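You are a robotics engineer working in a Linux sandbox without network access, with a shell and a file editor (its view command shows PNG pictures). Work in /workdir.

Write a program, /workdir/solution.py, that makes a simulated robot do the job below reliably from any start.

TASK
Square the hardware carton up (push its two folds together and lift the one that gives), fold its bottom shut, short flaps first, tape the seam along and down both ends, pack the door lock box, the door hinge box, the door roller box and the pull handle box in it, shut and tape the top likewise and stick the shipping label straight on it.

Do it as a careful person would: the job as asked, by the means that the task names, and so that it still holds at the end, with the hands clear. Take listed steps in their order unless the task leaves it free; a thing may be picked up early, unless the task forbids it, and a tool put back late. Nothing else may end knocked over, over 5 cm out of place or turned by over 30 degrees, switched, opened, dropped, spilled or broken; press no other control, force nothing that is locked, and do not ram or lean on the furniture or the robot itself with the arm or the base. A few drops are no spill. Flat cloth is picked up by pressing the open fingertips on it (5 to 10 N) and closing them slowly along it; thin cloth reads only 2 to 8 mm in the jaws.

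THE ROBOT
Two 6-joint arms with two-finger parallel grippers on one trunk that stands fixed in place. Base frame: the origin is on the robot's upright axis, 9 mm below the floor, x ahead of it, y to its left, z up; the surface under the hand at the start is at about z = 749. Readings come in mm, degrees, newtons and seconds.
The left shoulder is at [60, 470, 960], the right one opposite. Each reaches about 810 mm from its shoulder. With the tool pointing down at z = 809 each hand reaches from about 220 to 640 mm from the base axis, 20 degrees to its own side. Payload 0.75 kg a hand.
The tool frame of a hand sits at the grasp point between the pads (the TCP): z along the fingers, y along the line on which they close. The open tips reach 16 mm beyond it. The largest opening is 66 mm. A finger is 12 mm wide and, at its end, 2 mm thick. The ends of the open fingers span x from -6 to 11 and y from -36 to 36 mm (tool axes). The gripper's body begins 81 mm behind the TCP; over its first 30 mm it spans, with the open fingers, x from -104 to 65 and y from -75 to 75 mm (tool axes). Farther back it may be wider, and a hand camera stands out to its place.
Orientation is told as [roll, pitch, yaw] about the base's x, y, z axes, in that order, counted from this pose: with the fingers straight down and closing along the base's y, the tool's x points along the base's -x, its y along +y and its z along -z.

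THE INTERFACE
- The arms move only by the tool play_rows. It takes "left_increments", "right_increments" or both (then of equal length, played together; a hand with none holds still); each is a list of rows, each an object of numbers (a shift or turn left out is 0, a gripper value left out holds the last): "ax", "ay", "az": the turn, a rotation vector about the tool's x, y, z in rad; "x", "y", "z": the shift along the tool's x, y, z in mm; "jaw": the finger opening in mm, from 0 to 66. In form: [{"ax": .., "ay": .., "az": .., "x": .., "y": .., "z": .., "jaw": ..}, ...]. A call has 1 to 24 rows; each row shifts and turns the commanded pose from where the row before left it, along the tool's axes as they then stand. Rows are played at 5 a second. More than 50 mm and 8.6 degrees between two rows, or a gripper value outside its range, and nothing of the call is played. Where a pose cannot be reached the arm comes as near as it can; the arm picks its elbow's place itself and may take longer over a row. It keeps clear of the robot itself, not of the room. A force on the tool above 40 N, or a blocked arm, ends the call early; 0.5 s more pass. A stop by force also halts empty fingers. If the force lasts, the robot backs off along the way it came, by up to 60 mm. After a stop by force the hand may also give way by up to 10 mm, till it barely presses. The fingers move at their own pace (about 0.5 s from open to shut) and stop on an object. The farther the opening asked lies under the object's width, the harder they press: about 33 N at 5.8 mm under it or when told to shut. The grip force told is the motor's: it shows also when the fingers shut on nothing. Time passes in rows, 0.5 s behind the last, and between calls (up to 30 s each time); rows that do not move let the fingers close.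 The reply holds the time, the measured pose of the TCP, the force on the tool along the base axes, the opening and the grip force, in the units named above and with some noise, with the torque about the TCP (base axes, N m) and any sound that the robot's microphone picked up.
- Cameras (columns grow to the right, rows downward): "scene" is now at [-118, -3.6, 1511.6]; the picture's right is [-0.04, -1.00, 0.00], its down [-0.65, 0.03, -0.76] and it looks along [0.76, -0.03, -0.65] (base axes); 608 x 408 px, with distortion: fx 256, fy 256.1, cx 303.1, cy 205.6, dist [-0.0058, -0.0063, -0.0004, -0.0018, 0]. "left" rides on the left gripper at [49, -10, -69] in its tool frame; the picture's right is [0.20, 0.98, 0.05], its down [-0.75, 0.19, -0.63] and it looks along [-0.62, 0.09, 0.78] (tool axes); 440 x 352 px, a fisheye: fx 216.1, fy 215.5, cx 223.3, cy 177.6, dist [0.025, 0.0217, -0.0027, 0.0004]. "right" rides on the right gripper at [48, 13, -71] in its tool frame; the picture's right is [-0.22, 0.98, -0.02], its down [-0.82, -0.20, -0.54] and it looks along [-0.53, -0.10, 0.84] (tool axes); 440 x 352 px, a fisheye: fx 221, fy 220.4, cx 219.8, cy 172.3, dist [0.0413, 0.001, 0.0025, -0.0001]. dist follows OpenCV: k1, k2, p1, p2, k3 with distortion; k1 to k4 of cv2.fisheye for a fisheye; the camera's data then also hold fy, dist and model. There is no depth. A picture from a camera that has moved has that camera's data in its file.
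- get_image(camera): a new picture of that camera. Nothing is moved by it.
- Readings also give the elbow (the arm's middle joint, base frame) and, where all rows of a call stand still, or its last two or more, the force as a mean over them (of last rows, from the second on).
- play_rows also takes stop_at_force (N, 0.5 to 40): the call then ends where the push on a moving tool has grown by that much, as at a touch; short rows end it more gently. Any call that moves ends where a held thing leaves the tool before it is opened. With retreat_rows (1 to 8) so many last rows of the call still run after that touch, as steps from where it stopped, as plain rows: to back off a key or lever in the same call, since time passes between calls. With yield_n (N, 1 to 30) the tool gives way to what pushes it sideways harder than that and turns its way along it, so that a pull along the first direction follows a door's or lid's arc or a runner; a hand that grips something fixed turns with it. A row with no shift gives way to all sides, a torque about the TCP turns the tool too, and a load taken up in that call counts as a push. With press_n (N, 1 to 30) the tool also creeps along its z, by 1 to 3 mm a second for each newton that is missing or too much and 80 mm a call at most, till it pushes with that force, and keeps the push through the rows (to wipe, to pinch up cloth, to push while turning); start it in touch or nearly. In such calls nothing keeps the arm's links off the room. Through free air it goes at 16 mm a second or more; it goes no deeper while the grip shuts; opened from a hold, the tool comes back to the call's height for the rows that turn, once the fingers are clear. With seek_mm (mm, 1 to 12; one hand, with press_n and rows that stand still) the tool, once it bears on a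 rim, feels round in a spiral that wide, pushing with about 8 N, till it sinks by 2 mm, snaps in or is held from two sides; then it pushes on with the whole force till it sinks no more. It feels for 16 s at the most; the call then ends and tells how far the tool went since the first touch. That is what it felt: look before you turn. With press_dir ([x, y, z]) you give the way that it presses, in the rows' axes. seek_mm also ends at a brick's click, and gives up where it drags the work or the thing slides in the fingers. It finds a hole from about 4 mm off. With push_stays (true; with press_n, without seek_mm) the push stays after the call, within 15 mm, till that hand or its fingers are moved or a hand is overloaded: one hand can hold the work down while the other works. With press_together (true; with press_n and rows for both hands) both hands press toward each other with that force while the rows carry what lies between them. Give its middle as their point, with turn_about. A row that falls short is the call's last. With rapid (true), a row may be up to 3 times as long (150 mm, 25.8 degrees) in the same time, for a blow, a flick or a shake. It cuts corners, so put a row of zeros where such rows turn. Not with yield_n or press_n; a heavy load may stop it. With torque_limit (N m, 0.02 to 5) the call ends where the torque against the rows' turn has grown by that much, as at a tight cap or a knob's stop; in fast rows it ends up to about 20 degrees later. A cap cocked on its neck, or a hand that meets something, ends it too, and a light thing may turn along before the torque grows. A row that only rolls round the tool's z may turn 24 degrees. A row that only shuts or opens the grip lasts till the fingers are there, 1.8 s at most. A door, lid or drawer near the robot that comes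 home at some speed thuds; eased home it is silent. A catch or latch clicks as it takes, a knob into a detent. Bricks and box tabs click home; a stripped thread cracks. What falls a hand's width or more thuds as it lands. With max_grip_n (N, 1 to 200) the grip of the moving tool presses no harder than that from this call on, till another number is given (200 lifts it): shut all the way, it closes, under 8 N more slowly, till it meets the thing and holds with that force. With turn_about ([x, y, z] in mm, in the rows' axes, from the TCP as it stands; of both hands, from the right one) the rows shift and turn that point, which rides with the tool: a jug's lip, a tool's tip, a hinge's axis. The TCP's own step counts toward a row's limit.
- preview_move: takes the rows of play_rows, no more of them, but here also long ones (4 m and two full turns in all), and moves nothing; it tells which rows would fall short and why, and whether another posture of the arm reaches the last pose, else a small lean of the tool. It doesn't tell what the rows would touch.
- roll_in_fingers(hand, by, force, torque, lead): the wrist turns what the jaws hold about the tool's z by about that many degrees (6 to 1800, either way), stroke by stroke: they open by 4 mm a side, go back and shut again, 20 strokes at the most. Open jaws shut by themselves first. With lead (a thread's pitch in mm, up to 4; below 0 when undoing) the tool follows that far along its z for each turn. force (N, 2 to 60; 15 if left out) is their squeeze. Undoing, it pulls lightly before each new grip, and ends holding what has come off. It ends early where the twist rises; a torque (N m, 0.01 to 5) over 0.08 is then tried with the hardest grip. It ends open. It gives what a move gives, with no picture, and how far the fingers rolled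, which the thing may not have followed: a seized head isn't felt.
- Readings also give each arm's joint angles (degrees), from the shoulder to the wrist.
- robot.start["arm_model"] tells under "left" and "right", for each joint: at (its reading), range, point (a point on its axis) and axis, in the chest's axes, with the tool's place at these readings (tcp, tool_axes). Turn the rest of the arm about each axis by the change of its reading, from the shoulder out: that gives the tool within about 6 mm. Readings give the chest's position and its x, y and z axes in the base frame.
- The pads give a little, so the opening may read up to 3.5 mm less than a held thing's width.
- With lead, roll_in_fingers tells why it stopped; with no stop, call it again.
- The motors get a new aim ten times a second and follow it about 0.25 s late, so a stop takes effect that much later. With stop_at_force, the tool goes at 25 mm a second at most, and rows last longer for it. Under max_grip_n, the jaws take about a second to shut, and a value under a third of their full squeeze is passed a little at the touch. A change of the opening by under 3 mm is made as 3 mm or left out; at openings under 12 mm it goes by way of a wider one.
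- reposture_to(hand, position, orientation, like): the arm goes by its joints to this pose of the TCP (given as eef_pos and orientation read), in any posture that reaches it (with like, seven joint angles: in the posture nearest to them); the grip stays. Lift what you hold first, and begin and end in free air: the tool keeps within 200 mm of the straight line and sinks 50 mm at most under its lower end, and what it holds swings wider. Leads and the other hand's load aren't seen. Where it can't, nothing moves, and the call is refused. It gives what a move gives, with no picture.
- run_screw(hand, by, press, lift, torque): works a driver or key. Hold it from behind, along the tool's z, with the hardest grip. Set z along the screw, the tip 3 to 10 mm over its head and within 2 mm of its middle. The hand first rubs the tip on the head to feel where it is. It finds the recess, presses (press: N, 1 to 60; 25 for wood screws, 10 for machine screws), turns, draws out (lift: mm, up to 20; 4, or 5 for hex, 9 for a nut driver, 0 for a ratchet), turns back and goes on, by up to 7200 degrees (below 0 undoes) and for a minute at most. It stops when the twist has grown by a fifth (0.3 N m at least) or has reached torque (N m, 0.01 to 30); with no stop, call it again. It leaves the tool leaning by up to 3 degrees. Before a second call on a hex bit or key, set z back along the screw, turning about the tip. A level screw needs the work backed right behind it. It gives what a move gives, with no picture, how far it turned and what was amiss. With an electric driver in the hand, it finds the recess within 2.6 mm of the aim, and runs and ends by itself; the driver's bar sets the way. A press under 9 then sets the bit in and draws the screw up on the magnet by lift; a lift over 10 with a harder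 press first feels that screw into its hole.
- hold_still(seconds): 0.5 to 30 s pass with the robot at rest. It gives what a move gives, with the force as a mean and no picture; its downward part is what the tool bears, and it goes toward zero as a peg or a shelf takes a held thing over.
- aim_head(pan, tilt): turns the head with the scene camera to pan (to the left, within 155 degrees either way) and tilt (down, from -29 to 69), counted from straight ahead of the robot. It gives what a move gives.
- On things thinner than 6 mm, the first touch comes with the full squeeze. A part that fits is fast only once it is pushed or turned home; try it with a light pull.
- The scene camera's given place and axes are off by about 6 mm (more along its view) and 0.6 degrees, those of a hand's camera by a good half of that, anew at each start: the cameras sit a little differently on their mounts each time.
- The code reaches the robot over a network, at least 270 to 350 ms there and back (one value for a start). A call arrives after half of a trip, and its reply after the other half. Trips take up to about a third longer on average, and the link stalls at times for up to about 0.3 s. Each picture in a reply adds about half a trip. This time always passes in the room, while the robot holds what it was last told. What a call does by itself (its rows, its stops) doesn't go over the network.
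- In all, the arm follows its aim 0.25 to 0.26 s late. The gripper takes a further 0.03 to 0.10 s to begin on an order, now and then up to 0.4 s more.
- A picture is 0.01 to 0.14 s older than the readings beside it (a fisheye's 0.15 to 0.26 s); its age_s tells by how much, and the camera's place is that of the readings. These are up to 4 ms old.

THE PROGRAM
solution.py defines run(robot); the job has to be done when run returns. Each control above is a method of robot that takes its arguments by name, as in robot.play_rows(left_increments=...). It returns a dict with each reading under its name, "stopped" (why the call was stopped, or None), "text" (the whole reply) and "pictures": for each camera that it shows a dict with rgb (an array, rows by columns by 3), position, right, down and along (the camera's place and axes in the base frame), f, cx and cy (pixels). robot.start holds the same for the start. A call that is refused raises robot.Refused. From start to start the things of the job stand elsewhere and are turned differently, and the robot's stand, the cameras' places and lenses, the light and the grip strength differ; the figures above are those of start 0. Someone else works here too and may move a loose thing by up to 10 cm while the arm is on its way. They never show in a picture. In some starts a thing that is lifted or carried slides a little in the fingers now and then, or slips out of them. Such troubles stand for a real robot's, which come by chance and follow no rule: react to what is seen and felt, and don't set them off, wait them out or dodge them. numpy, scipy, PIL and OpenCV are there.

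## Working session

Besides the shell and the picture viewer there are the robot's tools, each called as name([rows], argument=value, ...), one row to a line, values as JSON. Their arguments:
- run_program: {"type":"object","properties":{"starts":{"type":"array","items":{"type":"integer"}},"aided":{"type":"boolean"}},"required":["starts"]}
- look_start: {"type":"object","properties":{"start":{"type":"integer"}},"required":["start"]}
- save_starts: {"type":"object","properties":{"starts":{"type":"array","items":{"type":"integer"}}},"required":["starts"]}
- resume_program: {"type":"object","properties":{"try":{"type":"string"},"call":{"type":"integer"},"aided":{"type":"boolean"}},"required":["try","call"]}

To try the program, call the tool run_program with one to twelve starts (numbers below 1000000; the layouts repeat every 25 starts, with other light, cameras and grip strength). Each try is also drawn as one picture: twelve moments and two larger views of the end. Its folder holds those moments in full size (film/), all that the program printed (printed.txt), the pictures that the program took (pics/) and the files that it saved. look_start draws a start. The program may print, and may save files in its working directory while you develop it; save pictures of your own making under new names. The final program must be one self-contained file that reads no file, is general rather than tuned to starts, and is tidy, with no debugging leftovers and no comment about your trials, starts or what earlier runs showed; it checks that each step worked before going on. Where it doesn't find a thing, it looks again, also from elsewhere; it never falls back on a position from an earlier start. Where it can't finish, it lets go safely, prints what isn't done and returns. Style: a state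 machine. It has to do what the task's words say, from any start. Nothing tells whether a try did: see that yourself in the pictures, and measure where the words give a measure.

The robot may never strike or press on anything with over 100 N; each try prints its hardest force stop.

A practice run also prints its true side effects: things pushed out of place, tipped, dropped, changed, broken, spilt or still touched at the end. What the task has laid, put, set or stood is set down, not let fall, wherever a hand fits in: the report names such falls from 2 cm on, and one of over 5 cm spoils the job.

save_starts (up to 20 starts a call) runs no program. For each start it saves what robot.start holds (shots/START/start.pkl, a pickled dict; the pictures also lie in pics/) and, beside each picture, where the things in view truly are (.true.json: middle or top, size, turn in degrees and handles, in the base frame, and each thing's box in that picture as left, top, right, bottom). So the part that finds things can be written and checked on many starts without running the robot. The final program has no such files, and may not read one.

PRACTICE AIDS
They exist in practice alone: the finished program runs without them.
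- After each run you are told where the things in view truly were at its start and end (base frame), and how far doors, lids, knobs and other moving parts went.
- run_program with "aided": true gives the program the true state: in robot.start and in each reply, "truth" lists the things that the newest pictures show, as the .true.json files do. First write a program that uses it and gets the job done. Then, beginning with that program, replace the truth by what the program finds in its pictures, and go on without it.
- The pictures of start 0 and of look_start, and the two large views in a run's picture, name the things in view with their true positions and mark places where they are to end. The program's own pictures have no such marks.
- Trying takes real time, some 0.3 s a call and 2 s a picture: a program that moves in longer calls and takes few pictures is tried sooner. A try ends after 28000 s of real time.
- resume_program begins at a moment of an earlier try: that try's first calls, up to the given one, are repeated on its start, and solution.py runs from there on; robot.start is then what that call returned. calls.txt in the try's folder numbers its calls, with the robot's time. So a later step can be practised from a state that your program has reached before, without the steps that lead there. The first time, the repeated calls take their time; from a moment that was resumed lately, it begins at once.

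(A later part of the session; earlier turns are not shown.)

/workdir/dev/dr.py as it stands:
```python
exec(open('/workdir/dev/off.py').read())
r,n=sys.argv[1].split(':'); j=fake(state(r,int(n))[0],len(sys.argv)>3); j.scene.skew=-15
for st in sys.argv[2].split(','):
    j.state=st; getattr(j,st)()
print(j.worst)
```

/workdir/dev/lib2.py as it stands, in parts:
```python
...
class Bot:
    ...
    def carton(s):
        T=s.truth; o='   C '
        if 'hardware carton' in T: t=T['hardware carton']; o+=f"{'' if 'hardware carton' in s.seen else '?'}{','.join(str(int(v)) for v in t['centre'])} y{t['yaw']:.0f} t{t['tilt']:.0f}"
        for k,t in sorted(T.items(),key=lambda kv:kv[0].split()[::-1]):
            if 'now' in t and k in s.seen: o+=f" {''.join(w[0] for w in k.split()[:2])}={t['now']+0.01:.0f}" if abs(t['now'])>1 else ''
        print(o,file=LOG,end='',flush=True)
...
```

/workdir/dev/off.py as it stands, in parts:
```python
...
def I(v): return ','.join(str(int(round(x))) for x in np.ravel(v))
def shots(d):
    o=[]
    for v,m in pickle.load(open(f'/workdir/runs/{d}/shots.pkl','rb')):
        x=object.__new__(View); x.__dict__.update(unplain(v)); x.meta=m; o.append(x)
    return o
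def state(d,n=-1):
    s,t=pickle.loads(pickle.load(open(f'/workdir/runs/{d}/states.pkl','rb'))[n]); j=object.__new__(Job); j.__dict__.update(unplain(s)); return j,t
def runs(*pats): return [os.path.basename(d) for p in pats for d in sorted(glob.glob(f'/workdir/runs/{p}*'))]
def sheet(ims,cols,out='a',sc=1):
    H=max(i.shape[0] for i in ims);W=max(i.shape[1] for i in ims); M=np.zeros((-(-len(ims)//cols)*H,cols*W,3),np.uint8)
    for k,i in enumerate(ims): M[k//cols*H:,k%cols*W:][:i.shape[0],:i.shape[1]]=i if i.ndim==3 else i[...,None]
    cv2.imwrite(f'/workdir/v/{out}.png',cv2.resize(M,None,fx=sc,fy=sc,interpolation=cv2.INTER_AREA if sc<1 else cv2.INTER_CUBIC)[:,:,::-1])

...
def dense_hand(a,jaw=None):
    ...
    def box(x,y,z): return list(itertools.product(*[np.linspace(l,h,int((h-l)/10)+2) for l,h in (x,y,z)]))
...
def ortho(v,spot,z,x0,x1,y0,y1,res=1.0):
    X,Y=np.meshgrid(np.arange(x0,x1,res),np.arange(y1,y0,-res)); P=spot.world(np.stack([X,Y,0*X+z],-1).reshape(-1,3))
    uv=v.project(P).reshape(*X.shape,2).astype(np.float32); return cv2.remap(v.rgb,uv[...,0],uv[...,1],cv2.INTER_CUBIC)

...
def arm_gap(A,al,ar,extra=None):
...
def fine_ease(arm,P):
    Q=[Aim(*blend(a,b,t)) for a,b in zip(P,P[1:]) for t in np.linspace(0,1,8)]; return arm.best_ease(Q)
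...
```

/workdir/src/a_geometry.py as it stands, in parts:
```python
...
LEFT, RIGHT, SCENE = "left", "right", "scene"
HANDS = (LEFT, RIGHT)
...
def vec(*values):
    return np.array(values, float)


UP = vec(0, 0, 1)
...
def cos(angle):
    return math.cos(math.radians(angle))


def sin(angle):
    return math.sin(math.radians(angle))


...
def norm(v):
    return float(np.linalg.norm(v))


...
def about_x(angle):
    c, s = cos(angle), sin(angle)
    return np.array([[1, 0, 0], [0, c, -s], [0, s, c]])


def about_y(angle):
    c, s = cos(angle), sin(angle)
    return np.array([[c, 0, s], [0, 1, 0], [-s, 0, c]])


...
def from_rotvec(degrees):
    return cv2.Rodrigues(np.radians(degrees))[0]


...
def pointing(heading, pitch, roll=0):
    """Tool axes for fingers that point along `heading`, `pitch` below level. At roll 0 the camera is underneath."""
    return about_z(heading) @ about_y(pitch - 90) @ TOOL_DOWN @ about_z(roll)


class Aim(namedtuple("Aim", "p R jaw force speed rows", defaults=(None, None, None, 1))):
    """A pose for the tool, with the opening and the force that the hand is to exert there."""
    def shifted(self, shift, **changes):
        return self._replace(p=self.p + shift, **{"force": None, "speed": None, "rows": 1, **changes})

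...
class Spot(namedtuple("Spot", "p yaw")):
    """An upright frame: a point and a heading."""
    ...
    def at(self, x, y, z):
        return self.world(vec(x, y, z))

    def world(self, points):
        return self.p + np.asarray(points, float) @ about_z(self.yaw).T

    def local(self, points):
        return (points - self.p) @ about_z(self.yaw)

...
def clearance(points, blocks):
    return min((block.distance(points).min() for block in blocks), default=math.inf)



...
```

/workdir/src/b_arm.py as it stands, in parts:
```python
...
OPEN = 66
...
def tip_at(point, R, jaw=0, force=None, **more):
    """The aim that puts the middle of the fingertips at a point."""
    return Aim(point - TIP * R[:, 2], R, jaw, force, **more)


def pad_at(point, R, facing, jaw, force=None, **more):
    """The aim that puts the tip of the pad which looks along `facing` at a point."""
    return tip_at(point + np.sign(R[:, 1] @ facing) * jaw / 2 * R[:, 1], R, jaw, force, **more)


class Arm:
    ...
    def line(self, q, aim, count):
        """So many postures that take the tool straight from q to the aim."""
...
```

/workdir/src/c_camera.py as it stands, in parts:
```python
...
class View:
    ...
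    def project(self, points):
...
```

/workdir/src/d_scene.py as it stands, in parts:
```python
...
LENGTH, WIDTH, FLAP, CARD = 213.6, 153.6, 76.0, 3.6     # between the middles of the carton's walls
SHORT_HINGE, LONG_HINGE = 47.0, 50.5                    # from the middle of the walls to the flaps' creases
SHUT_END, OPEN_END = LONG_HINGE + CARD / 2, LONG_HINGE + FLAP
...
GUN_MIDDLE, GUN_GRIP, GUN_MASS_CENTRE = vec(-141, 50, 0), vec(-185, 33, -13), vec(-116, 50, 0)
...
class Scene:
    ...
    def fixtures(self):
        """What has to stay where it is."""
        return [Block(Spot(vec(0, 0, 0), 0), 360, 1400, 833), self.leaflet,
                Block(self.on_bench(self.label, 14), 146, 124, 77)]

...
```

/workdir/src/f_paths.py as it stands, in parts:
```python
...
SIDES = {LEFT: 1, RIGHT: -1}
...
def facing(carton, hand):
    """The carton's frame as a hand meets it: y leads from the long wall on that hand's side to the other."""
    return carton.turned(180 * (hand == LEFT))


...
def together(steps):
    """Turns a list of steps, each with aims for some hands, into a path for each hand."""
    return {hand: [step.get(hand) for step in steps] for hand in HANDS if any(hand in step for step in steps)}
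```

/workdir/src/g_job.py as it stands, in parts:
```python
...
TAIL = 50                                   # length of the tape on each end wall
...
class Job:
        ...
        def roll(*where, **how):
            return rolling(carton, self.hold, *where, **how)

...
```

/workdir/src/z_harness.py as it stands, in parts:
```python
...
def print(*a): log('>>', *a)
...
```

resume_program(try="067_start5", call=119, aided=true)

```text
start 5: the program ran to its end; ended at 334 s after 41 calls; force stops 0; side effects: none; picture: runs/070_start5/film.png
truly, at the start (base frame, mm): door lock box middle [633.0, 101.0, 768.0], turned -165.0 degrees; hardware carton inside top [397.0, 149.0, 828.0], turned -115.0 degrees; door hinge box middle [649.0, 233.0, 765.0], turned -65.0 degrees; door roller box middle [395.0, 355.0, 769.0], turned 97.0 degrees; pull handle box middle [326.0, 415.0, 764.0], turned 83.0 degrees; shipping label middle [549.0, -227.0, 825.0], turned -107.0 degrees; hardware carton back wall middle [373.0, -6.0, 761.0], turned to 178.0 degrees (shut 90.0, open 0.0); hardware carton back top flap middle [454.0, -43.0, 761.0], turned to 0.0 degrees (shut 90.0, open 0.0); hardware carton back bottom flap middle [293.0, 32.0, 761.0], turned to 0.0 degrees (shut 90.0, open 0.0); hardware carton left bottom flap middle [373.0, 193.0, 758.0], turned to 0.0 degrees (shut 90.0, open 0.0); hardware carton front bottom flap middle [357.0, 168.0, 752.0], turned to 0.0 degrees (shut 90.0, open 0.0); hardware carton left wall middle [450.0, 157.0, 758.0], turned to 2.0 degrees (shut 90.0, open 0.0); hardware carton front top flap middle [517.0, 92.0, 752.0], turned to 0.0 degrees (shut 90.0, open 0.0); hardware carton left top flap middle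 [527.0, 121.0, 758.0], turned to 0.0 degrees (shut 90.0, open 0.0); label feeder middle [574.0, -235.0, 787.0], turned -107.0 degrees; red tape gun middle [476.0, -419.0, 779.0], turned -27.0 degrees
truly, at the end (base frame, mm): hardware carton middle [338.0, -69.0, 876.0], turned -36.0 degrees; door lock box middle [508.0, 466.0, 768.0], turned -178.0 degrees; hardware carton inside top [384.0, -7.0, 921.0], turned -36.0 degrees; door hinge box middle [507.0, 357.0, 765.0], turned 0.0 degrees; door roller box middle [395.0, 355.0, 769.0], turned 97.0 degrees; pull handle box middle [326.0, 415.0, 764.0], turned 83.0 degrees; shipping label middle [549.0, -227.0, 825.0], turned -107.0 degrees; hardware carton right bottom flap middle [442.0, -48.0, 923.0], turned to 90.0 degrees (shut 90.0, open 0.0); hardware carton left wall middle [300.0, 55.0, 876.0], turned to 87.7 degrees (shut 90.0, open 0.0); hardware carton left bottom flap middle [330.0, 31.0, 923.0], turned to 90.0 degrees (shut 90.0, open 0.0); hardware carton right wall middle [472.0, -71.0, 876.0], turned to 87.7 degrees (shut 90.0, open 0.0); hardware carton front bottom flap middle [361.0, -38.0, 927.0], turned to 90.3 degrees (shut 90.0, open 0.0); hardware carton back bottom flap middle [411.0, 21.0, 927.0], turned to 90.3 degrees (shut 90.0, open 0.0); label feeder middle [574.0, -235.0, 787.0], turned -107.0 degrees; hardware carton left top flap middle [300.0, 55.0, 792.0], turned to 0.0 degrees (shut 90.0, open 0.0); hardware carton right top flap middle [472.0, -71.0, 792.0], turned to -0.0 degrees (shut 90.0, open 0.0)
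truly, parts that move: hardware carton back wall turns from 90 (shut) to 0 (open) degrees: 178 at the start, 92.3 to 178 on the way, 92.3 at the end; hardware carton back top flap turns from 90 (shut) to 0 (open) degrees: 0 at the start, -0.5 to 0 on the way, -0.1 at the end; hardware carton back bottom flap turns from 90 (shut) to 0 (open) degrees: 0 at the start, 0 to 90.3 on the way, 90.3 at the end; hardware carton left bottom flap turns from 90 (shut) to 0 (open) degrees: 0 at the start, 0 to 90.1 on the way, 90 at the end; hardware carton front bottom flap turns from 90 (shut) to 0 (open) degrees: 0 at the start, 0 to 90.3 on the way, 90.3 at the end; hardware carton left wall turns from 90 (shut) to 0 (open) degrees: 2 at the start, 2 to 87.7 on the way, 87.7 at the end; hardware carton front top flap turns from 90 (shut) to 0 (open) degrees: 0 at the start, 0 to 3.4 on the way, 1.9 at the end; hardware carton left top flap turns from 90 (shut) to 0 (open) degrees: 0 at the start, 0 to 0 on the way, 0 at the end
```

```bash
cd /workdir && ./lg 070 '==' 200 | sed 's/bb=.. fb=.. lb=..//'
```

```text
--- 070_start5
 == tape @119 t=254
 #120 |r 483,-62,1161 e0,4,-3 g21.6 C 384,-7,876 y-37 w88  rb=90 ft=3 G146,36,126 a48 R142,8,101 (slr0)
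 #124 |r 513,-85,1066 g21.6 G146,36,128 a48 R143,4,3
 #125 |l 358,-9,930 e-2,-4,3 f-9,8,15 |r 497,-72,1058 e-3,5,-6 g22.1 G149,25,127 a49 R122,-2,-5
 #126 |r 487,-62,1106 e-2,7,0 f6,-2,-11 g22.1 <<heard: rip, rip>> G148,23,130 a48 R123,6,42
 #127 |r 475,-52,1132 e-9,13,6 g21.8 G146,32,129 a48 R103,11,69
 #128 |r 464,-46,1131 e3,3,2 f11,12,1 g21.6 G146,33,130 a48 R106,8,69
 #129 |r 457,-41,1130 e3,1,3 f11,11,2 g21.6 G145,32,129 a48 R98,6,68
 #130 |l 358,-10,930 e-1,-4,3 f-3,4,17 |r 416,-15,1125 e4,-5,0 g21.6 <<heard: rip, rip>> C 384,-7,876 y-37 w88  rb=90 ft=3 G146,32,128 a48 R65,-3,65
 #131 |l 418,38,930 f2,1,16 C 384,-7,876 y-37 w88  rb=90 G146,31,129 a48 R66,-2,65
 #132 |r 266,101,1100 e3,-2,2 f0,-16,-4 g21.6 <<heard: rip, rip, rip, rip>> G146,31,127 a48 R-63,0,65
 #133 |r 227,130,1091 f1,-20,-7 g21.6 <<heard: rip>> G147,29,128 a48 R-97,-1,66
 #134 |l 418,38,930 f-2,1,17 |r 199,152,1053 e-1,1,-6 f3,-16,-4 g21.6 G146,31,128 a48 R-123,-1,35
 #135 |r 202,151,1043 e4,-2,-3 g21.8 G145,43,126 a48 R-123,-3,23
 #136 |r 200,153,1021 e5,-2,-7 f0,-20,-6 g22.1 <<heard: snap, rip>> G145,43,126 a48 R-122,-4,4
 #137 |r 198,155,1007 e6,-2,-3 g22.1 G146,42,126 a48 R-121,-3,-7
 #138 |r 195,156,988 e5,-3,-4 g22.1 G145,42,127 a48 R-121,-4,-24
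 #139 |r 192,158,972 e6,-3,0 g22.1 G146,43,125 a48 R-122,-5,-37 (slr3)
 #143 |r 206,148,984 e4,-2,-7 f-6,26,-5 g22.4 C 384,-7,876 y-37 w88  ft=3 G144,46,126 a48 R-122,-4,-39
 #144 |r 211,141,1001 e-3,1,-2 f-5,24,-3 g22.4 G147,45,123 a49 R-128,-7,-33
 #145 |r 218,133,1014 e-9,3,1 f-6,22,0 g22.4 C 384,-8,876 y-37 w88  ft=3 G148,46,123 a49 R-137,-8,-31
 #146 |r 231,121,1030 e-15,5,6 f-7,20,2 g22.4 C 386,-9,876 y-36 w88  ft=2 G149,48,120 a50 R-148,-11,-26
 #147 |r 279,96,1139 e1,4,-4 g21.8 G144,43,129 a47 R-173,5,77
 #148 |l 425,49,987 C 386,-8,876 y-36 w88  ft=2 G145,41,129 a48 R-172,4,76
 == put_gun_back @148 t=309
 #149 |r 504,-452,990 e1,-3,2 g21.6 <<heard: snap>> G138,33,141 a43 z843
 #150 |r 499,-453,950 e0,-3,-1 f15,0,-4 g21.6 G138,35,141 a44 z803
 #151 |r 500,-453,916 e1,-4,4 g21.6 G137,34,142 a43 z770
 #152 |r 427,-418,767 e-2,-3,1 g21.8 C 386,-8,876 y-36 w88  G189,32,2 a91 z779
 #153 |r 429,-414,875 (sr6)
 == check_tape @155 t=325
 #156 |l 202,132,1009 |r 469,-197,1009 C 386,-8,876 y-36 w88  rb=90 (slr8)
 == turn_over @159 t=330
 == end t=330 cpu=1
```

```bash
cd /workdir && ./sv 070 3,6,7,8,9,10
```

```text
(no output)
```

View /workdir/v/a.png

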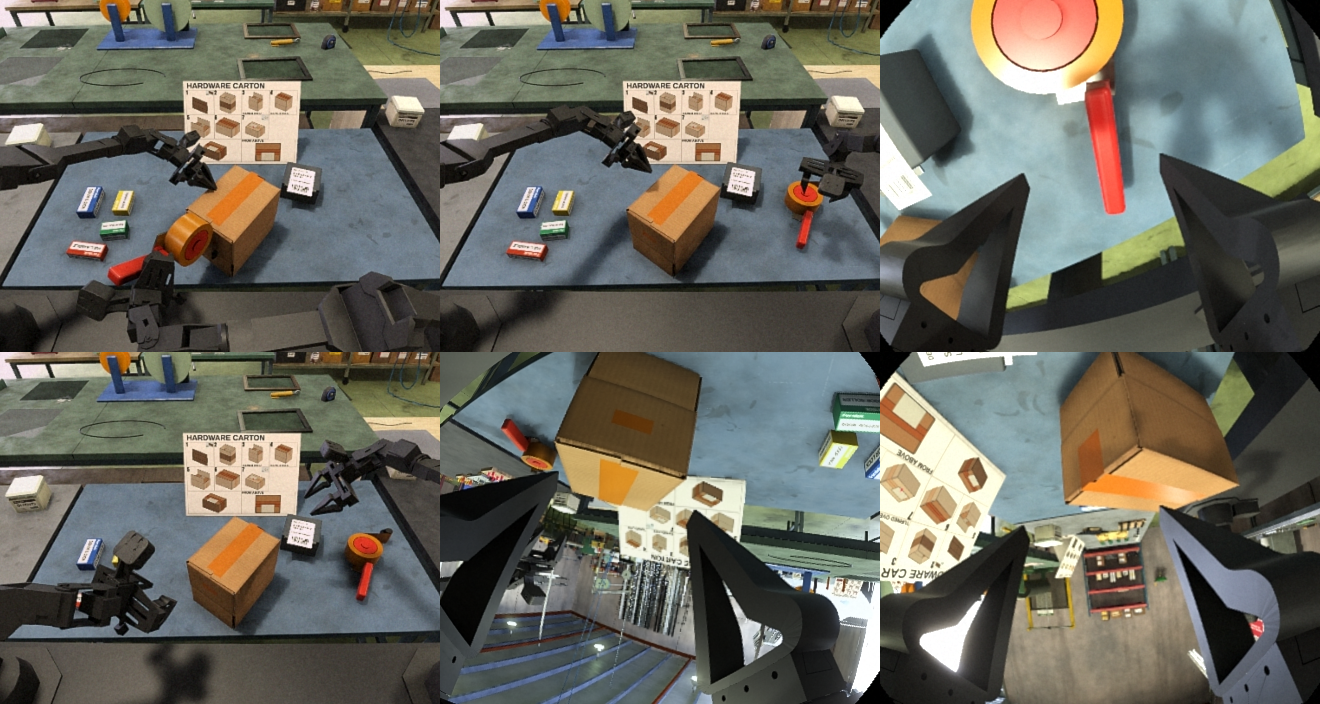

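```bash
cd /workdir && cat > /tmp/a.py <<'E'
exec(open('/workdir/dev/off.py').read())
out=[]
for r in runs('057','056'):
    V=shots(r); t=V[25].meta['truth']['red tape gun']; g=Spot(Spot(vec(*t['centre']), t['yaw']).world(-GUN_MIDDLE), t['yaw'])
    for v in V[:27]:
        d=g.local(v.p); uv=v.project(g.at(-20,30,0))
        if v.camera==RIGHT and 30<uv[0]<410 and 30<uv[1]<200: out.append((norm(d)*(1+2*norm(d[:2]-(-20,30))/d[2]),r,v,g))
out.sort(key=lambda o:o[0]); ims=[]
for _,r,v,g in out[:4]:
    im=ortho(v,g,25,-90,30,-25,85,1/3)
    for x in range(-80,30,20): cv2.line(im,((x+90)*3,0),((x+90)*3,8),(255,255,255),1)
    for x in range(-80,30,20):
        for y in range(-20,85,20): cv2.circle(im,((x+90)*3,(85-y)*3),2 if x or y else 4,(0,255,0),-1)
    ims.append(im); print(r,I(g.local(v.p)))
sheet(ims,4)
E
python3 /tmp/a.py
```

```text
057_start3 -26,-17,278
057_start15 -57,87,243
057_start15 43,87,288
057_start3 -83,122,228
```

View /workdir/v/a.png

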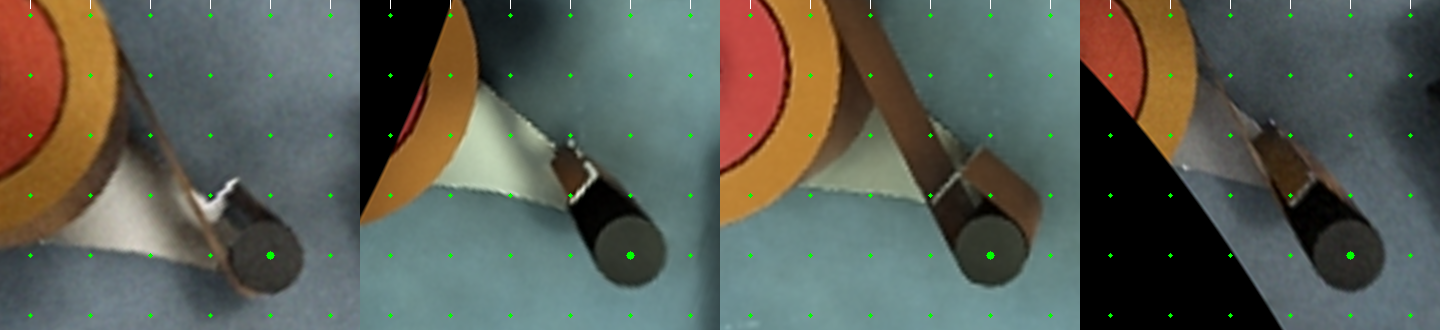

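```bash
cd /workdir && ./ed f <<'E'
        tool = R @ self.R.T
        return Aim(roller - tool @ self.p, tool, 0, np.r_[force, np.cross(tool @ self.p / 1000, force)], **more)
=>
        """The handle gives between the pads, so the hand turns further by as much."""
        tool = R @ self.R.T
        give = from_rotvec(GUN_GIVE * (R[:, 1] @ force) * R[:, 2])
        return Aim(roller - tool @ self.p, give @ tool, 0, np.r_[force, np.cross(tool @ self.p / 1000, force)], **more)
====
SWIVEL = 40
=>
SWIVEL, GUN_GIVE = 40, 0.9      # degrees; degrees per newton across the roller
E
./ed g <<'E'
            rest = [roll(edge - 8, 0, 0, 46, 4), roll(edge, 0, 45, 47, away=3, rows=2), roll(edge, 12, 90, 50, away=2, lift=-2),
...
            return first, rest, cut
=>
            rest = [roll(edge - 4, 0, 0, 44, 4), roll(edge, 0, 45, 47, 3, rows=3), roll(edge, 0, 90, 49, 1.5, lift=-2, rows=3),
                    *(roll(edge, drop, 90, 50 + drop / 10, 2.5, lift=-1.5) for drop in (10, 20, 30, 40, 50, 60))]
            cut = [roll(edge, 60, 90, slope, 2.5) for slope in (48, 43, 38, 33, 28)]
            return first, rest, cut
====
roll(edge, 70, 90, 30, away=35), 
=>
roll(edge, 60, 90, 28, away=35), 
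====
-90, 6, 4, rows=4), roll(-edge, 8, -90, 10, 4, lift=2),
                     roll(-edge, -12, -90, 12, 2, lift=3),
=>
-90, 6, 3, rows=4), roll(-edge, 8, -90, 8, 3, lift=2),
                     roll(-edge, -12, -90, 12, 1, lift=3),
E
python3 dev/dr.py 067_start5:119 tape,put_gun_back,check_tape && ./mk resume=067_start5:119 extra=truth away until=turn_over
```

```text
{'tape': [12, 8, 130], 'put_gun_back': [8, 9, 83], 'check_tape': [28, 8, 96]}
```

resume_program(try="067_start5", call=119, aided=true)

```text
start 5: the program ran to its end; ended at 335 s after 43 calls; force stops 0; side effects: none; picture: runs/071_start5/film.png
truly, at the start (base frame, mm): door lock box middle [633.0, 101.0, 768.0], turned -165.0 degrees; hardware carton inside top [397.0, 149.0, 828.0], turned -115.0 degrees; door hinge box middle [649.0, 233.0, 765.0], turned -65.0 degrees; door roller box middle [395.0, 355.0, 769.0], turned 97.0 degrees; pull handle box middle [326.0, 415.0, 764.0], turned 83.0 degrees; shipping label middle [549.0, -227.0, 825.0], turned -107.0 degrees; hardware carton back wall middle [373.0, -6.0, 761.0], turned to 178.0 degrees (shut 90.0, open 0.0); hardware carton back top flap middle [454.0, -43.0, 761.0], turned to 0.0 degrees (shut 90.0, open 0.0); hardware carton back bottom flap middle [293.0, 32.0, 761.0], turned to 0.0 degrees (shut 90.0, open 0.0); hardware carton left bottom flap middle [373.0, 193.0, 758.0], turned to 0.0 degrees (shut 90.0, open 0.0); hardware carton front bottom flap middle [357.0, 168.0, 752.0], turned to 0.0 degrees (shut 90.0, open 0.0); hardware carton left wall middle [450.0, 157.0, 758.0], turned to 2.0 degrees (shut 90.0, open 0.0); hardware carton front top flap middle [517.0, 92.0, 752.0],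 turned to 0.0 degrees (shut 90.0, open 0.0); hardware carton left top flap middle [527.0, 121.0, 758.0], turned to 0.0 degrees (shut 90.0, open 0.0); label feeder middle [574.0, -235.0, 787.0], turned -107.0 degrees; red tape gun middle [476.0, -419.0, 779.0], turned -27.0 degrees
truly, at the end (base frame, mm): hardware carton middle [336.0, -67.0, 876.0], turned -37.0 degrees; door lock box middle [508.0, 466.0, 768.0], turned -178.0 degrees; hardware carton inside top [382.0, -6.0, 921.0], turned -37.0 degrees; door hinge box middle [507.0, 357.0, 765.0], turned 0.0 degrees; door roller box middle [395.0, 355.0, 769.0], turned 97.0 degrees; pull handle box middle [326.0, 415.0, 764.0], turned 83.0 degrees; shipping label middle [549.0, -227.0, 825.0], turned -107.0 degrees; hardware carton right bottom flap middle [440.0, -48.0, 923.0], turned to 90.0 degrees (shut 90.0, open 0.0); hardware carton left wall middle [299.0, 57.0, 876.0], turned to 87.7 degrees (shut 90.0, open 0.0); hardware carton left bottom flap middle [329.0, 33.0, 923.0], turned to 90.0 degrees (shut 90.0, open 0.0); hardware carton right wall middle [470.0, -72.0, 876.0], turned to 87.7 degrees (shut 90.0, open 0.0); hardware carton front bottom flap middle [359.0, -37.0, 927.0], turned to 90.3 degrees (shut 90.0, open 0.0); hardware carton back bottom flap middle [410.0, 21.0, 927.0], turned to 90.3 degrees (shut 90.0, open 0.0); label feeder middle [574.0, -235.0, 787.0], turned -107.0 degrees; hardware carton left top flap middle [299.0, 57.0, 792.0], turned to 0.0 degrees (shut 90.0, open 0.0); hardware carton right top flap middle [470.0, -73.0, 792.0], turned to -0.0 degrees (shut 90.0, open 0.0)
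truly, parts that move: hardware carton back wall turns from 90 (shut) to 0 (open) degrees: 178 at the start, 92.3 to 178 on the way, 92.3 at the end; hardware carton back top flap turns from 90 (shut) to 0 (open) degrees: 0 at the start, 0 to 0.1 on the way, 0.1 at the end; hardware carton back bottom flap turns from 90 (shut) to 0 (open) degrees: 0 at the start, 0 to 90.3 on the way, 90.3 at the end; hardware carton left bottom flap turns from 90 (shut) to 0 (open) degrees: 0 at the start, 0 to 90.1 on the way, 90 at the end; hardware carton front bottom flap turns from 90 (shut) to 0 (open) degrees: 0 at the start, 0 to 90.3 on the way, 90.3 at the end; hardware carton left wall turns from 90 (shut) to 0 (open) degrees: 2 at the start, 2 to 87.7 on the way, 87.7 at the end; hardware carton front top flap turns from 90 (shut) to 0 (open) degrees: 0 at the start, 0 to 3.2 on the way, 1.6 at the end; hardware carton left top flap turns from 90 (shut) to 0 (open) degrees: 0 at the start, 0 to 0 on the way, 0 at the end
```

```bash
cd /workdir && ./lg 071 '==' 200 | sed 's/bb=.. fb=.. lb=..//'; ./sv 071 8,9,10
```

```text
--- 071_start5
 == tape @119 t=254
 #120 |r 483,-62,1161 e0,4,-3 g21.6 C 384,-7,876 y-37 w88  rb=90 ft=3 G146,36,126 a48 R142,8,101 (slr0)
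 #124 |r 513,-85,1067 e3,0,2 g21.6 G147,36,126 a49 R143,1,4
 #125 |l 358,-10,930 e-2,-4,3 f-9,8,15 |r 499,-75,1061 e0,2,-3 f-5,-8,-9 g22.1 G149,24,129 a48 R121,-1,-2
 #126 |r 496,-69,1105 e1,4,-1 g22.1 <<heard: rip, rip>> G147,25,130 a48 R120,6,42
 #127 |r 481,-56,1131 e-3,9,4 g21.8 G146,31,129 a48 R114,11,67
 #128 |r 464,-45,1131 e2,4,2 f10,11,-1 g21.6 G145,33,131 a47 R107,10,69
 #129 |r 456,-41,1129 e2,1,3 f11,11,2 g21.6 G145,32,130 a47 R99,7,67
 #130 |l 358,-10,930 e-1,-4,3 f-3,3,17 |r 416,-15,1126 e5,-5,2 g21.6 <<heard: rip, rip>> C 384,-7,876 y-37 w88  rb=90 ft=3 G145,32,131 a47 R60,1,65
 #131 |l 417,38,930 f0,2,15 C 384,-7,876 y-37 w88  rb=90 G146,33,128 a48 R58,-2,65
 #132 |r 268,101,1106 e4,-2,5 f0,-14,-2 g21.6 <<heard: rip, rip, rip, rip>> G146,30,129 a48 R-69,4,65
 #133 |r 227,130,1098 f0,-18,-6 g21.6 <<heard: rip>> G147,31,128 a48 R-109,-1,64
 #134 |l 418,37,930 f0,-1,17 |r 208,146,1078 e4,-3,5 g21.6 C 384,-8,876 y-37 w88  rb=90 G146,37,127 a48 R-119,-1,54
 #135 |r 206,149,1057 e6,-2,-2 g22.1 G145,42,127 a48 R-121,-1,34
 #136 |r 203,151,1037 e5,-2,-9 f-4,12,0 g22.1 <<heard: rip>> G145,44,127 a48 R-122,-2,17
 #137 |r 202,152,1028 e6,-2,-6 g22.1 G146,44,126 a48 R-121,-3,9
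 #138 |r 200,152,1021 e6,-4,-1 g22.1 G146,43,126 a48 R-120,-4,4
 #139 |r 198,154,1007 e6,-3,-3 g22.1 <<heard: rip>> G145,44,126 a48 R-121,-3,-8
 #140 |r 196,156,991 e6,-3,-7 f1,-19,-4 g22.1 G147,43,125 a48 R-120,-6,-21 (slr3)
 #144 |r 210,145,1008 e4,-2,-7 f-4,26,-4 g22.6 C 384,-8,876 y-37 w88  ft=3 G147,49,122 a49 R-121,-8,-19
 #145 |r 220,137,1020 e3,-2,-4 f-5,25,-4 g22.6 G149,50,120 a50 R-121,-10,-15
 #146 |r 227,130,1032 f-5,23,-1 g22.6 G148,50,121 a50 R-125,-9,-12
 #147 |r 234,123,1041 e-5,1,1 f-5,21,1 g22.6 G150,49,120 a51 R-129,-11,-9
 #148 |r 243,116,1049 e-8,3,3 f-6,20,1 g22.6 G148,51,120 a50 R-136,-9,-7
 #149 |r 280,94,1138 e2,2,-5 g22.1 G143,44,131 a46 R-170,7,75
 #150 |l 427,49,987 C 384,-7,876 y-37 w88  ft=2 G143,42,131 a47 R-169,6,75
 == put_gun_back @150 t=309
 #151 |r 504,-452,986 e1,-3,-2 f15,0,-2 g21.6 <<heard: snap>> G136,34,143 a42 z836
 #152 |r 500,-453,949 e2,-3,-3 f14,1,-3 g21.6 G136,32,144 a42 z799
 #153 |r 501,-452,916 e2,-2,4 g21.8 G140,35,139 a44 z771
 #154 |r 429,-417,766 e0,-3,0 g22.1 C 384,-7,876 y-37 w88  G189,32,3 a90 z779
 #155 |r 430,-415,875 (sr6)
 == check_tape @157 t=325
 #158 |l 202,133,1009 |r 470,-197,1010 C 385,-8,876 y-37 w88  rb=90 C 384,-8,876 y-37 w88 bb=90 fb=90 lb=90 rb=90 (slr8)
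 == turn_over @161 t=330
 == end t=330 cpu=1
```

View /workdir/v/a.png

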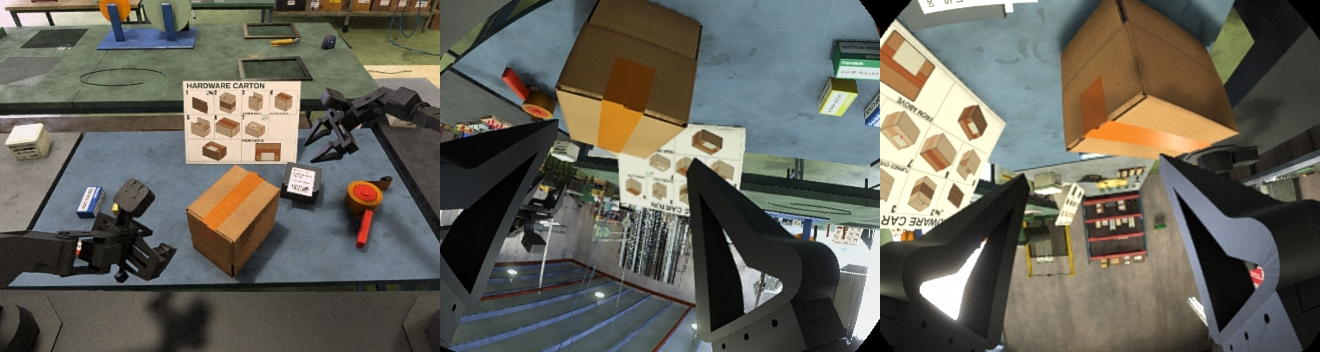

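```bash
cd /workdir && ./ed g <<'E'
                    *(roll(edge, drop, 90, 50 + drop / 10, 2.5, lift=-1.5) for drop in (10, 20, 30, 40, 50, 60))]
...
            return first, rest, cut
=>
                    roll(edge, 10, 90, 51, 2.5), roll(edge, TAIL - 6, 90, 54, 2.5)]
            cut = [roll(edge, TAIL - 4, 90, 48, away=8, rows=3), roll(edge, 66, 90, 40, away=8), roll(edge, 74, 90, 42, away=8),
                   roll(edge, 82, 90, 44, away=8)]
            return first, rest, cut
====
roll(edge, 60, 90, 28, away=35), 
=>
roll(edge, 70, 90, 35, away=35), 
E
python3 dev/dr.py 067_start5:119 tape,put_gun_back,check_tape && ./mk resume=067_start5:119 extra=truth away until=turn_over
```

```text
{'tape': [12, 8, 149], 'put_gun_back': [8, 9, 83], 'check_tape': [28, 8, 96]}
```

resume_program(try="067_start5", call=119, aided=true)

```text
start 5: the program ran to its end; ended at 330 s after 38 calls; force stops 0; side effects: none; picture: runs/072_start5/film.png
truly, at the start (base frame, mm): door lock box middle [633.0, 101.0, 768.0], turned -165.0 degrees; hardware carton inside top [397.0, 149.0, 828.0], turned -115.0 degrees; door hinge box middle [649.0, 233.0, 765.0], turned -65.0 degrees; door roller box middle [395.0, 355.0, 769.0], turned 97.0 degrees; pull handle box middle [326.0, 415.0, 764.0], turned 83.0 degrees; shipping label middle [549.0, -227.0, 825.0], turned -107.0 degrees; hardware carton back wall middle [373.0, -6.0, 761.0], turned to 178.0 degrees (shut 90.0, open 0.0); hardware carton back top flap middle [454.0, -43.0, 761.0], turned to 0.0 degrees (shut 90.0, open 0.0); hardware carton back bottom flap middle [293.0, 32.0, 761.0], turned to 0.0 degrees (shut 90.0, open 0.0); hardware carton left bottom flap middle [373.0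, 193.0, 758.0], turned to 0.0 degrees (shut 90.0, open 0.0); hardware carton front bottom flap middle [357.0, 168.0, 752.0], turned to 0.0 degrees (shut 90.0, open 0.0); hardware carton left wall middle [450.0, 157.0, 758.0], turned to 2.0 degrees (shut 90.0, open 0.0); hardware carton front top flap middle [517.0, 92.0, 752.0], turned to 0.0 degrees (shut 90.0, open 0.0); hardware carton left top flap middle [527.0, 121.0, 758.0], turned to 0.0 degrees (shut 90.0, open 0.0); label feeder middle [574.0, -235.0, 787.0], turned -107.0 degrees; red tape gun middle [476.0, -419.0, 779.0], turned -27.0 degrees
truly, at the end (base frame, mm): hardware carton middle [336.0, -67.0, 876.0], turned -37.0 degrees; door lock box middle [508.0, 466.0, 768.0], turned -178.0 degrees; hardware carton inside top [382.0, -6.0, 921.0], turned -37.0 degrees; door hinge box middle [507.0, 357.0, 765.0], turned 0.0 degrees; door roller box middle [395.0, 355.0, 769.0], turned 97.0 degrees; pull handle box middle [326.0, 415.0, 764.0], turned 83.0 degrees; shipping label middle [549.0, -227.0, 825.0], turned -107.0 degrees; hardware carton right bottom flap middle [440.0, -48.0, 923.0], turned to 90.0 degrees (shut 90.0, open 0.0); hardware carton left wall middle [299.0, 57.0, 876.0], turned to 87.6 degrees (shut 90.0, open 0.0); hardware carton left bottom flap middle [329.0, 33.0, 923.0], turned to 90.0 degrees (shut 90.0, open 0.0); hardware carton right wall middle [470.0, -72.0, 876.0], turned to 87.6 degrees (shut 90.0, open 0.0); hardware carton front bottom flap middle [359.0, -36.0, 927.0], turned to 90.3 degrees (shut 90.0, open 0.0); hardware carton back bottom flap middle [410.0, 21.0, 927.0], turned to 90.2 degrees (shut 90.0, open 0.0); label feeder middle [574.0, -235.0, 787.0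], turned -107.0 degrees; hardware carton left top flap middle [299.0, 57.0, 792.0], turned to 0.0 degrees (shut 90.0, open 0.0); hardware carton right top flap middle [469.0, -72.0, 792.0], turned to -0.0 degrees (shut 90.0, open 0.0)
truly, parts that move: hardware carton back wall turns from 90 (shut) to 0 (open) degrees: 178 at the start, 92.4 to 178 on the way, 92.4 at the end; hardware carton back top flap turns from 90 (shut) to 0 (open) degrees: 0 at the start, 0 to 0.2 on the way, 0.2 at the end; hardware carton back bottom flap turns from 90 (shut) to 0 (open) degrees: 0 at the start, 0 to 90.2 on the way, 90.2 at the end; hardware carton left bottom flap turns from 90 (shut) to 0 (open) degrees: 0 at the start, 0 to 90.1 on the way, 90 at the end; hardware carton front bottom flap turns from 90 (shut) to 0 (open) degrees: 0 at the start, 0 to 90.4 on the way, 90.3 at the end; hardware carton left wall turns from 90 (shut) to 0 (open) degrees: 2 at the start, 2 to 87.6 on the way, 87.6 at the end; hardware carton front top flap turns from 90 (shut) to 0 (open) degrees: 0 at the start, 0 to 3.2 on the way, 1.5 at the end; hardware carton left top flap turns from 90 (shut) to 0 (open) degrees: 0 at the start, 0 to 0 on the way, 0 at the end
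```

```bash
cd /workdir && ./lg 072 '#132' 200 | sed 's/bb=.. fb=.. lb=..//'; ./sv 072 8,9,10
```

```text
--- 072_start5
 #132 |r 268,101,1106 e4,-2,5 f0,-15,-2 g21.6 <<heard: rip, rip, rip, rip>> G147,30,128 a48 R-70,2,65
 #133 |r 227,130,1098 e1,-1,3 f0,-18,-6 g21.6 <<heard: rip>> G146,32,128 a48 R-109,-1,64
 #134 |l 418,38,930 f-3,1,18 |r 206,147,1072 f0,-20,-9 g21.6 G147,37,127 a48 R-121,-3,48
 #135 |r 203,149,1061 e3,-2,2 g22.1 <<heard: rip>> G146,44,126 a48 R-120,-3,40
 #136 |r 199,154,1018 e5,-2,0 g22.6 <<heard: rip>> C 384,-8,876 y-37 w88  rb=90 G148,47,121 a50 R-121,-8,3 (slr3)
 #140 |r 203,152,1020 e4,0,-9 f-3,27,-4 g22.6 C 384,-7,876 y-37 w88  ft=3 G146,49,123 a49 R-136,-4,-10
 #141 |r 219,139,1017 e2,0,-7 f0,24,-4 g22.6 G147,48,122 a50 R-137,-6,-26
 #142 |r 210,142,1014 f2,-18,-6 g22.6 G148,48,122 a49 R-141,-8,-28
 #143 |r 208,145,1003 f2,-16,-4 g22.6 G147,48,122 a49 R-139,-6,-35
 #144 |r 280,94,1139 e2,2,-5 g22.1 G144,43,129 a47 R-170,5,76
 #145 |l 425,49,987 C 384,-7,876 y-37 w88  G143,44,131 a47 R-171,7,76
 == put_gun_back @145 t=304
 #146 |r 504,-451,987 f13,1,-1 g21.6 <<heard: snap>> G138,33,143 a43 z838
 #147 |r 500,-452,949 e1,-2,-2 f13,2,-3 g21.6 G138,34,142 a43 z802
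 #148 |r 501,-452,915 e2,-2,4 g21.8 G138,36,139 a44 z771
 #149 |r 428,-417,766 e-1,-3,0 g22.1 G189,32,1 a91 z779
 #150 |r 429,-416,874 (sr6)
 == check_tape @152 t=320
 #153 |l 201,132,1008 |r 469,-198,1010 C 384,-8,876 y-37 w88  rb=90 (slr8)
 == turn_over @156 t=325
 == end t=325 cpu=1
```

View /workdir/v/a.png

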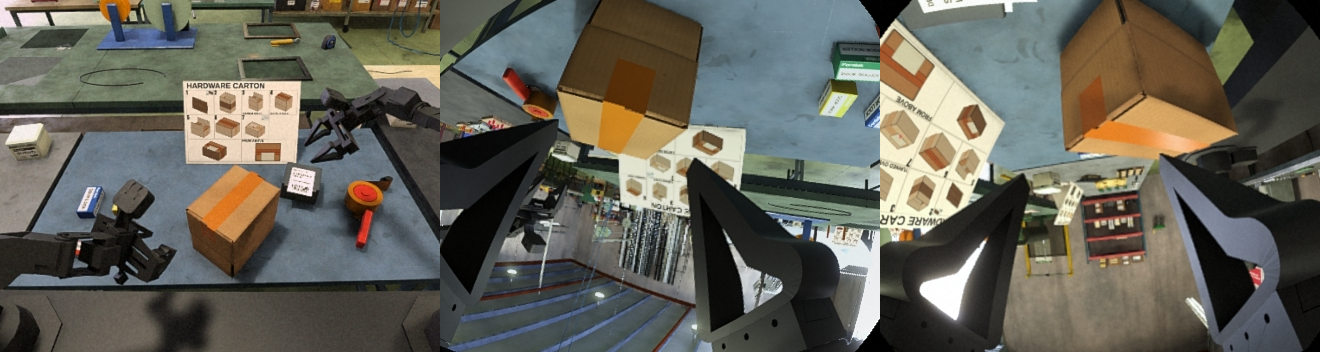

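```bash
cd /workdir && ./ed f <<'E'
def clasping(carton, force=0, out=0, up=0, roll=0, **more):
...
def gripping(
=>
def clasping(carton, force=0, out=0, roll=0, **more):
    """The fingertips of both hands bear on the long walls of the carton, which is turned over by `roll`."""
    turn, aims = from_rotvec(ROLL_SENSE * roll * carton.y), {}
    for hand, twist, jaw in ((LEFT, 0, OPEN), (RIGHT, -90 * ROLL_SENSE, 0)):
        own = facing(carton, hand)
        aims[hand] = tip_at(own.at(0, -(WIDTH + CARD) / 2 - out, 0) - 12 * turn @ UP,
                            turn @ pointing(own.yaw + 90, 24 * cos(roll), twist), jaw, force * own.y, **more)
    return aims


ROLL_SENSE = 1


def astride_long_flaps(carton, face, angle, force=0, away=0, up=0, **more):
    """The fingers straddle the long flaps, which are folded by `angle`. A pad pushes on the outer (1) or inner (-1) face."""
    aims = {}
    for hand, side in SIDES.items():
        own = facing(carton, hand)
        push = face * (own.y * cos(angle) - UP * sin(angle))
        R = pointing(own.yaw + 90, min(72, 72 + 0.8 * angle), -90 * side)
        edge = own.at(0, FLAP * sin(angle) - WIDTH / 2, LONG_HINGE + FLAP * cos(angle) + up)
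        down = R[:, 2] if face < 0 else -own.y * sin(angle) - UP * cos(angle)
        aims[hand] = pad_at(edge + 18 * down - (2 + away) * push, R, push, 56, force * push, **more)
    return aims


def gripping(
E
cat > /tmp/a.py <<'E'
exec(open('/workdir/dev/off.py').read())
j,t=state('072_start5',156); A=j.body.arms; b=j.scene.bench
for x,y,yaw in ((385,-5,-38),(385,-5,-30),(360,20,-30),(385,0,-22)):
  c=Spot(vec(x,y,b+OPEN_END),yaw); hi=Spot(vec(x,y,b+185),yaw); lo=Spot(vec(x,y,b+SHUT_END),yaw)
  for ROLL_SENSE in (1,-1):
    P=together([clasping(c,out=30),clasping(c),*(clasping(hi,roll=r) for r in range(0,181,20)),clasping(lo,roll=180),clasping(lo,out=30,roll=180)])
    print(x,y,yaw,ROLL_SENSE,[round(fine_ease(A[h],P[h])) for h in HANDS], round(min(dense_hand(a)[:,2].min() for h in HANDS for a in P[h])-b), round(min(clearance(dense_hand(a),j.scene.fixtures()) for h in HANDS for a in P[h])))
  P=together([astride_long_flaps(lo,-1,0,away=20,up=50),*(astride_long_flaps(lo,-1,a) for a in (0,-20,-50))])
  print('   flare',[round(fine_ease(A[h],P[h])) for h in HANDS],[round(arm_gap(A,l,r)) for l,r in zip(P[LEFT],P[RIGHT])])
# packing clearance
def room(P,fl=25):
    z=P[:,2]; P=P[z<181]; z=P[:,2]
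    return (75+np.maximum(0,z-102)*math.tan(math.radians(fl))-P[:,1]).min(),(75+np.maximum(0,z-102)*math.tan(math.radians(fl))+P[:,1]).min(),(105-abs(P[:,0])).min()
for h0,w in ((7+30-12,54),(7+36-12,56),(7+64-12,46)):
  for lat in (30,34):
    print(h0,lat,[(l,I(room(dense_hand(tip_at(vec(-28,lat,h0),about_x(l)@pointing(0,90),w+6))))) for l in (0,4,8,11,14)])
E
python3 /tmp/a.py
```

```text
385 -5 -38 1 [8, 18] 17 17
385 -5 -38 -1 [-9, 18] 17 9
   flare [17, -1] [69, 109, 178, 235]
385 -5 -30 1 [17, 18] 17 37
385 -5 -30 -1 [0, 18] 17 9
   flare [26, 0] [69, 109, 178, 235]
360 20 -30 1 [22, 17] 17 14
360 20 -30 -1 [1, 17] 17 9
   flare [32, -5] [69, 109, 178, 235]
385 0 -22 1 [23, 22] 17 61
385 0 -22 -1 [8, 23] 17 24
   flare [34, 10] [69, 109, 178, 235]
25 30 [(0, '-21,39,12'), (4, '-11,30,12'), (8, '-3,21,12'), (11, '1,15,12'), (14, '6,9,12')]
25 34 [(0, '-25,43,12'), (4, '-15,34,12'), (8, '-7,25,12'), (11, '-3,19,12'), (14, '2,13,12')]
31 30 [(0, '-18,42,12'), (4, '-9,33,12'), (8, '-2,24,12'), (11, '2,17,12'), (14, '6,11,12')]
31 34 [(0, '-22,46,12'), (4, '-13,37,12'), (8, '-6,28,12'), (11, '-2,21,12'), (14, '2,15,12')]
59 30 [(0, '-5,55,12'), (4, '4,46,12'), (8, '9,37,12'), (11, '12,31,12'), (14, '15,24,12')]
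59 34 [(0, '-9,59,12'), (4, '0,50,12'), (8, '5,41,12'), (11, '8,35,12'), (14, '11,28,12')]
```

```bash
cd /workdir && ./ed f <<'E'
    turn, aims = from_rotvec(ROLL_SENSE * roll * carton.y), {}
    for hand, twist, jaw in ((LEFT, 0, OPEN), (RIGHT, -90 * ROLL_SENSE, 0)):
=>
    turn, aims = from_rotvec(roll * carton.y), {}
    for hand, twist, jaw in ((LEFT, 0, OPEN), (RIGHT, -90, 0)):
====
ROLL_SENSE = 1


=>
====
min(72, 72 + 0.8 * angle), -90 * side)
=>
min(72, 72 + 0.8 * angle), -90 * side) @ about_y(TW * (hand == RIGHT))
====
def held_corners(
=>
def lowering(carton, box, lateral, base, depth):
    """Takes a box down into the carton. The hand leans toward the middle to clear the flaps."""
    lean = math.copysign(6 if base else 14, lateral)
    tilt = from_rotvec(lean * carton.x)
    inner = math.copysign(box.width / 2, lateral)
    tips = (carton.at(STACK_X, lateral - inner, 2 * CARD - SHUT_END + base) + tilt @ (inner * carton.y + (box.height - depth) * UP))
    down = tip_at(tips, tilt @ pointing(carton.yaw, 90))
    return [tip_at(carton.at(STACK_X, 0, OPEN_END + 45), from_rotvec(-12 * carton.x) @ pointing(carton.yaw, 90)),
            tip_at(carton.at(STACK_X, lateral / 2, 85), from_rotvec(lean / 2 * carton.x) @ pointing(carton.yaw, 90)),
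            down.shifted(45 * UP), down.shifted(10 * UP, speed=50), down]


def held_corners(
E
cat > /tmp/a.py <<'E'
exec(open('/workdir/dev/off.py').read())
j,t=state('072_start5',156); A=j.body.arms; b=j.scene.bench; STACK_X=-30
for x,y,yaw in ((385,-5,-38),(385,-5,-30),(360,20,-30),(385,0,-22)):
  lo=Spot(vec(x,y,b+SHUT_END),yaw); o=[]
  for TW in (-20,20):
    P=together([astride_long_flaps(lo,-1,0,away=20,up=50),*(astride_long_flaps(lo,-1,a) for a in (0,-20,-50))])
    Q=together([astride_long_flaps(lo,1,-25,away=20,up=50),*(astride_long_flaps(lo,1,a) for a in (-25,0,10))])
    o+=[TW,[round(fine_ease(A[h],P[h])) for h in HANDS],[round(fine_ease(A[h],Q[h])) for h in HANDS],min(round(arm_gap(A,l,r)) for l,r in zip(P[LEFT]+Q[LEFT],P[RIGHT]+Q[RIGHT]))]
  print(o,[round(fine_ease(A[LEFT],lowering(lo,j.scene.boxes['door lock box'],l,0,12))) for l in (-36,36)])
E
python3 /tmp/a.py
```

```text
[-20, [17, 25], [28, 28], 3, 20, [17, 18], [28, 25], 3] [23, 20]
[-20, [26, 18], [33, 24], 3, 20, [26, 28], [33, 34], 3] [24, 19]
[-20, [32, 22], [41, 28], 3, 20, [32, 23], [41, 30], 3] [30, 26]
[-20, [34, 8], [37, 17], 3, 20, [34, 37], [37, 39], 3] [25, 19]
```

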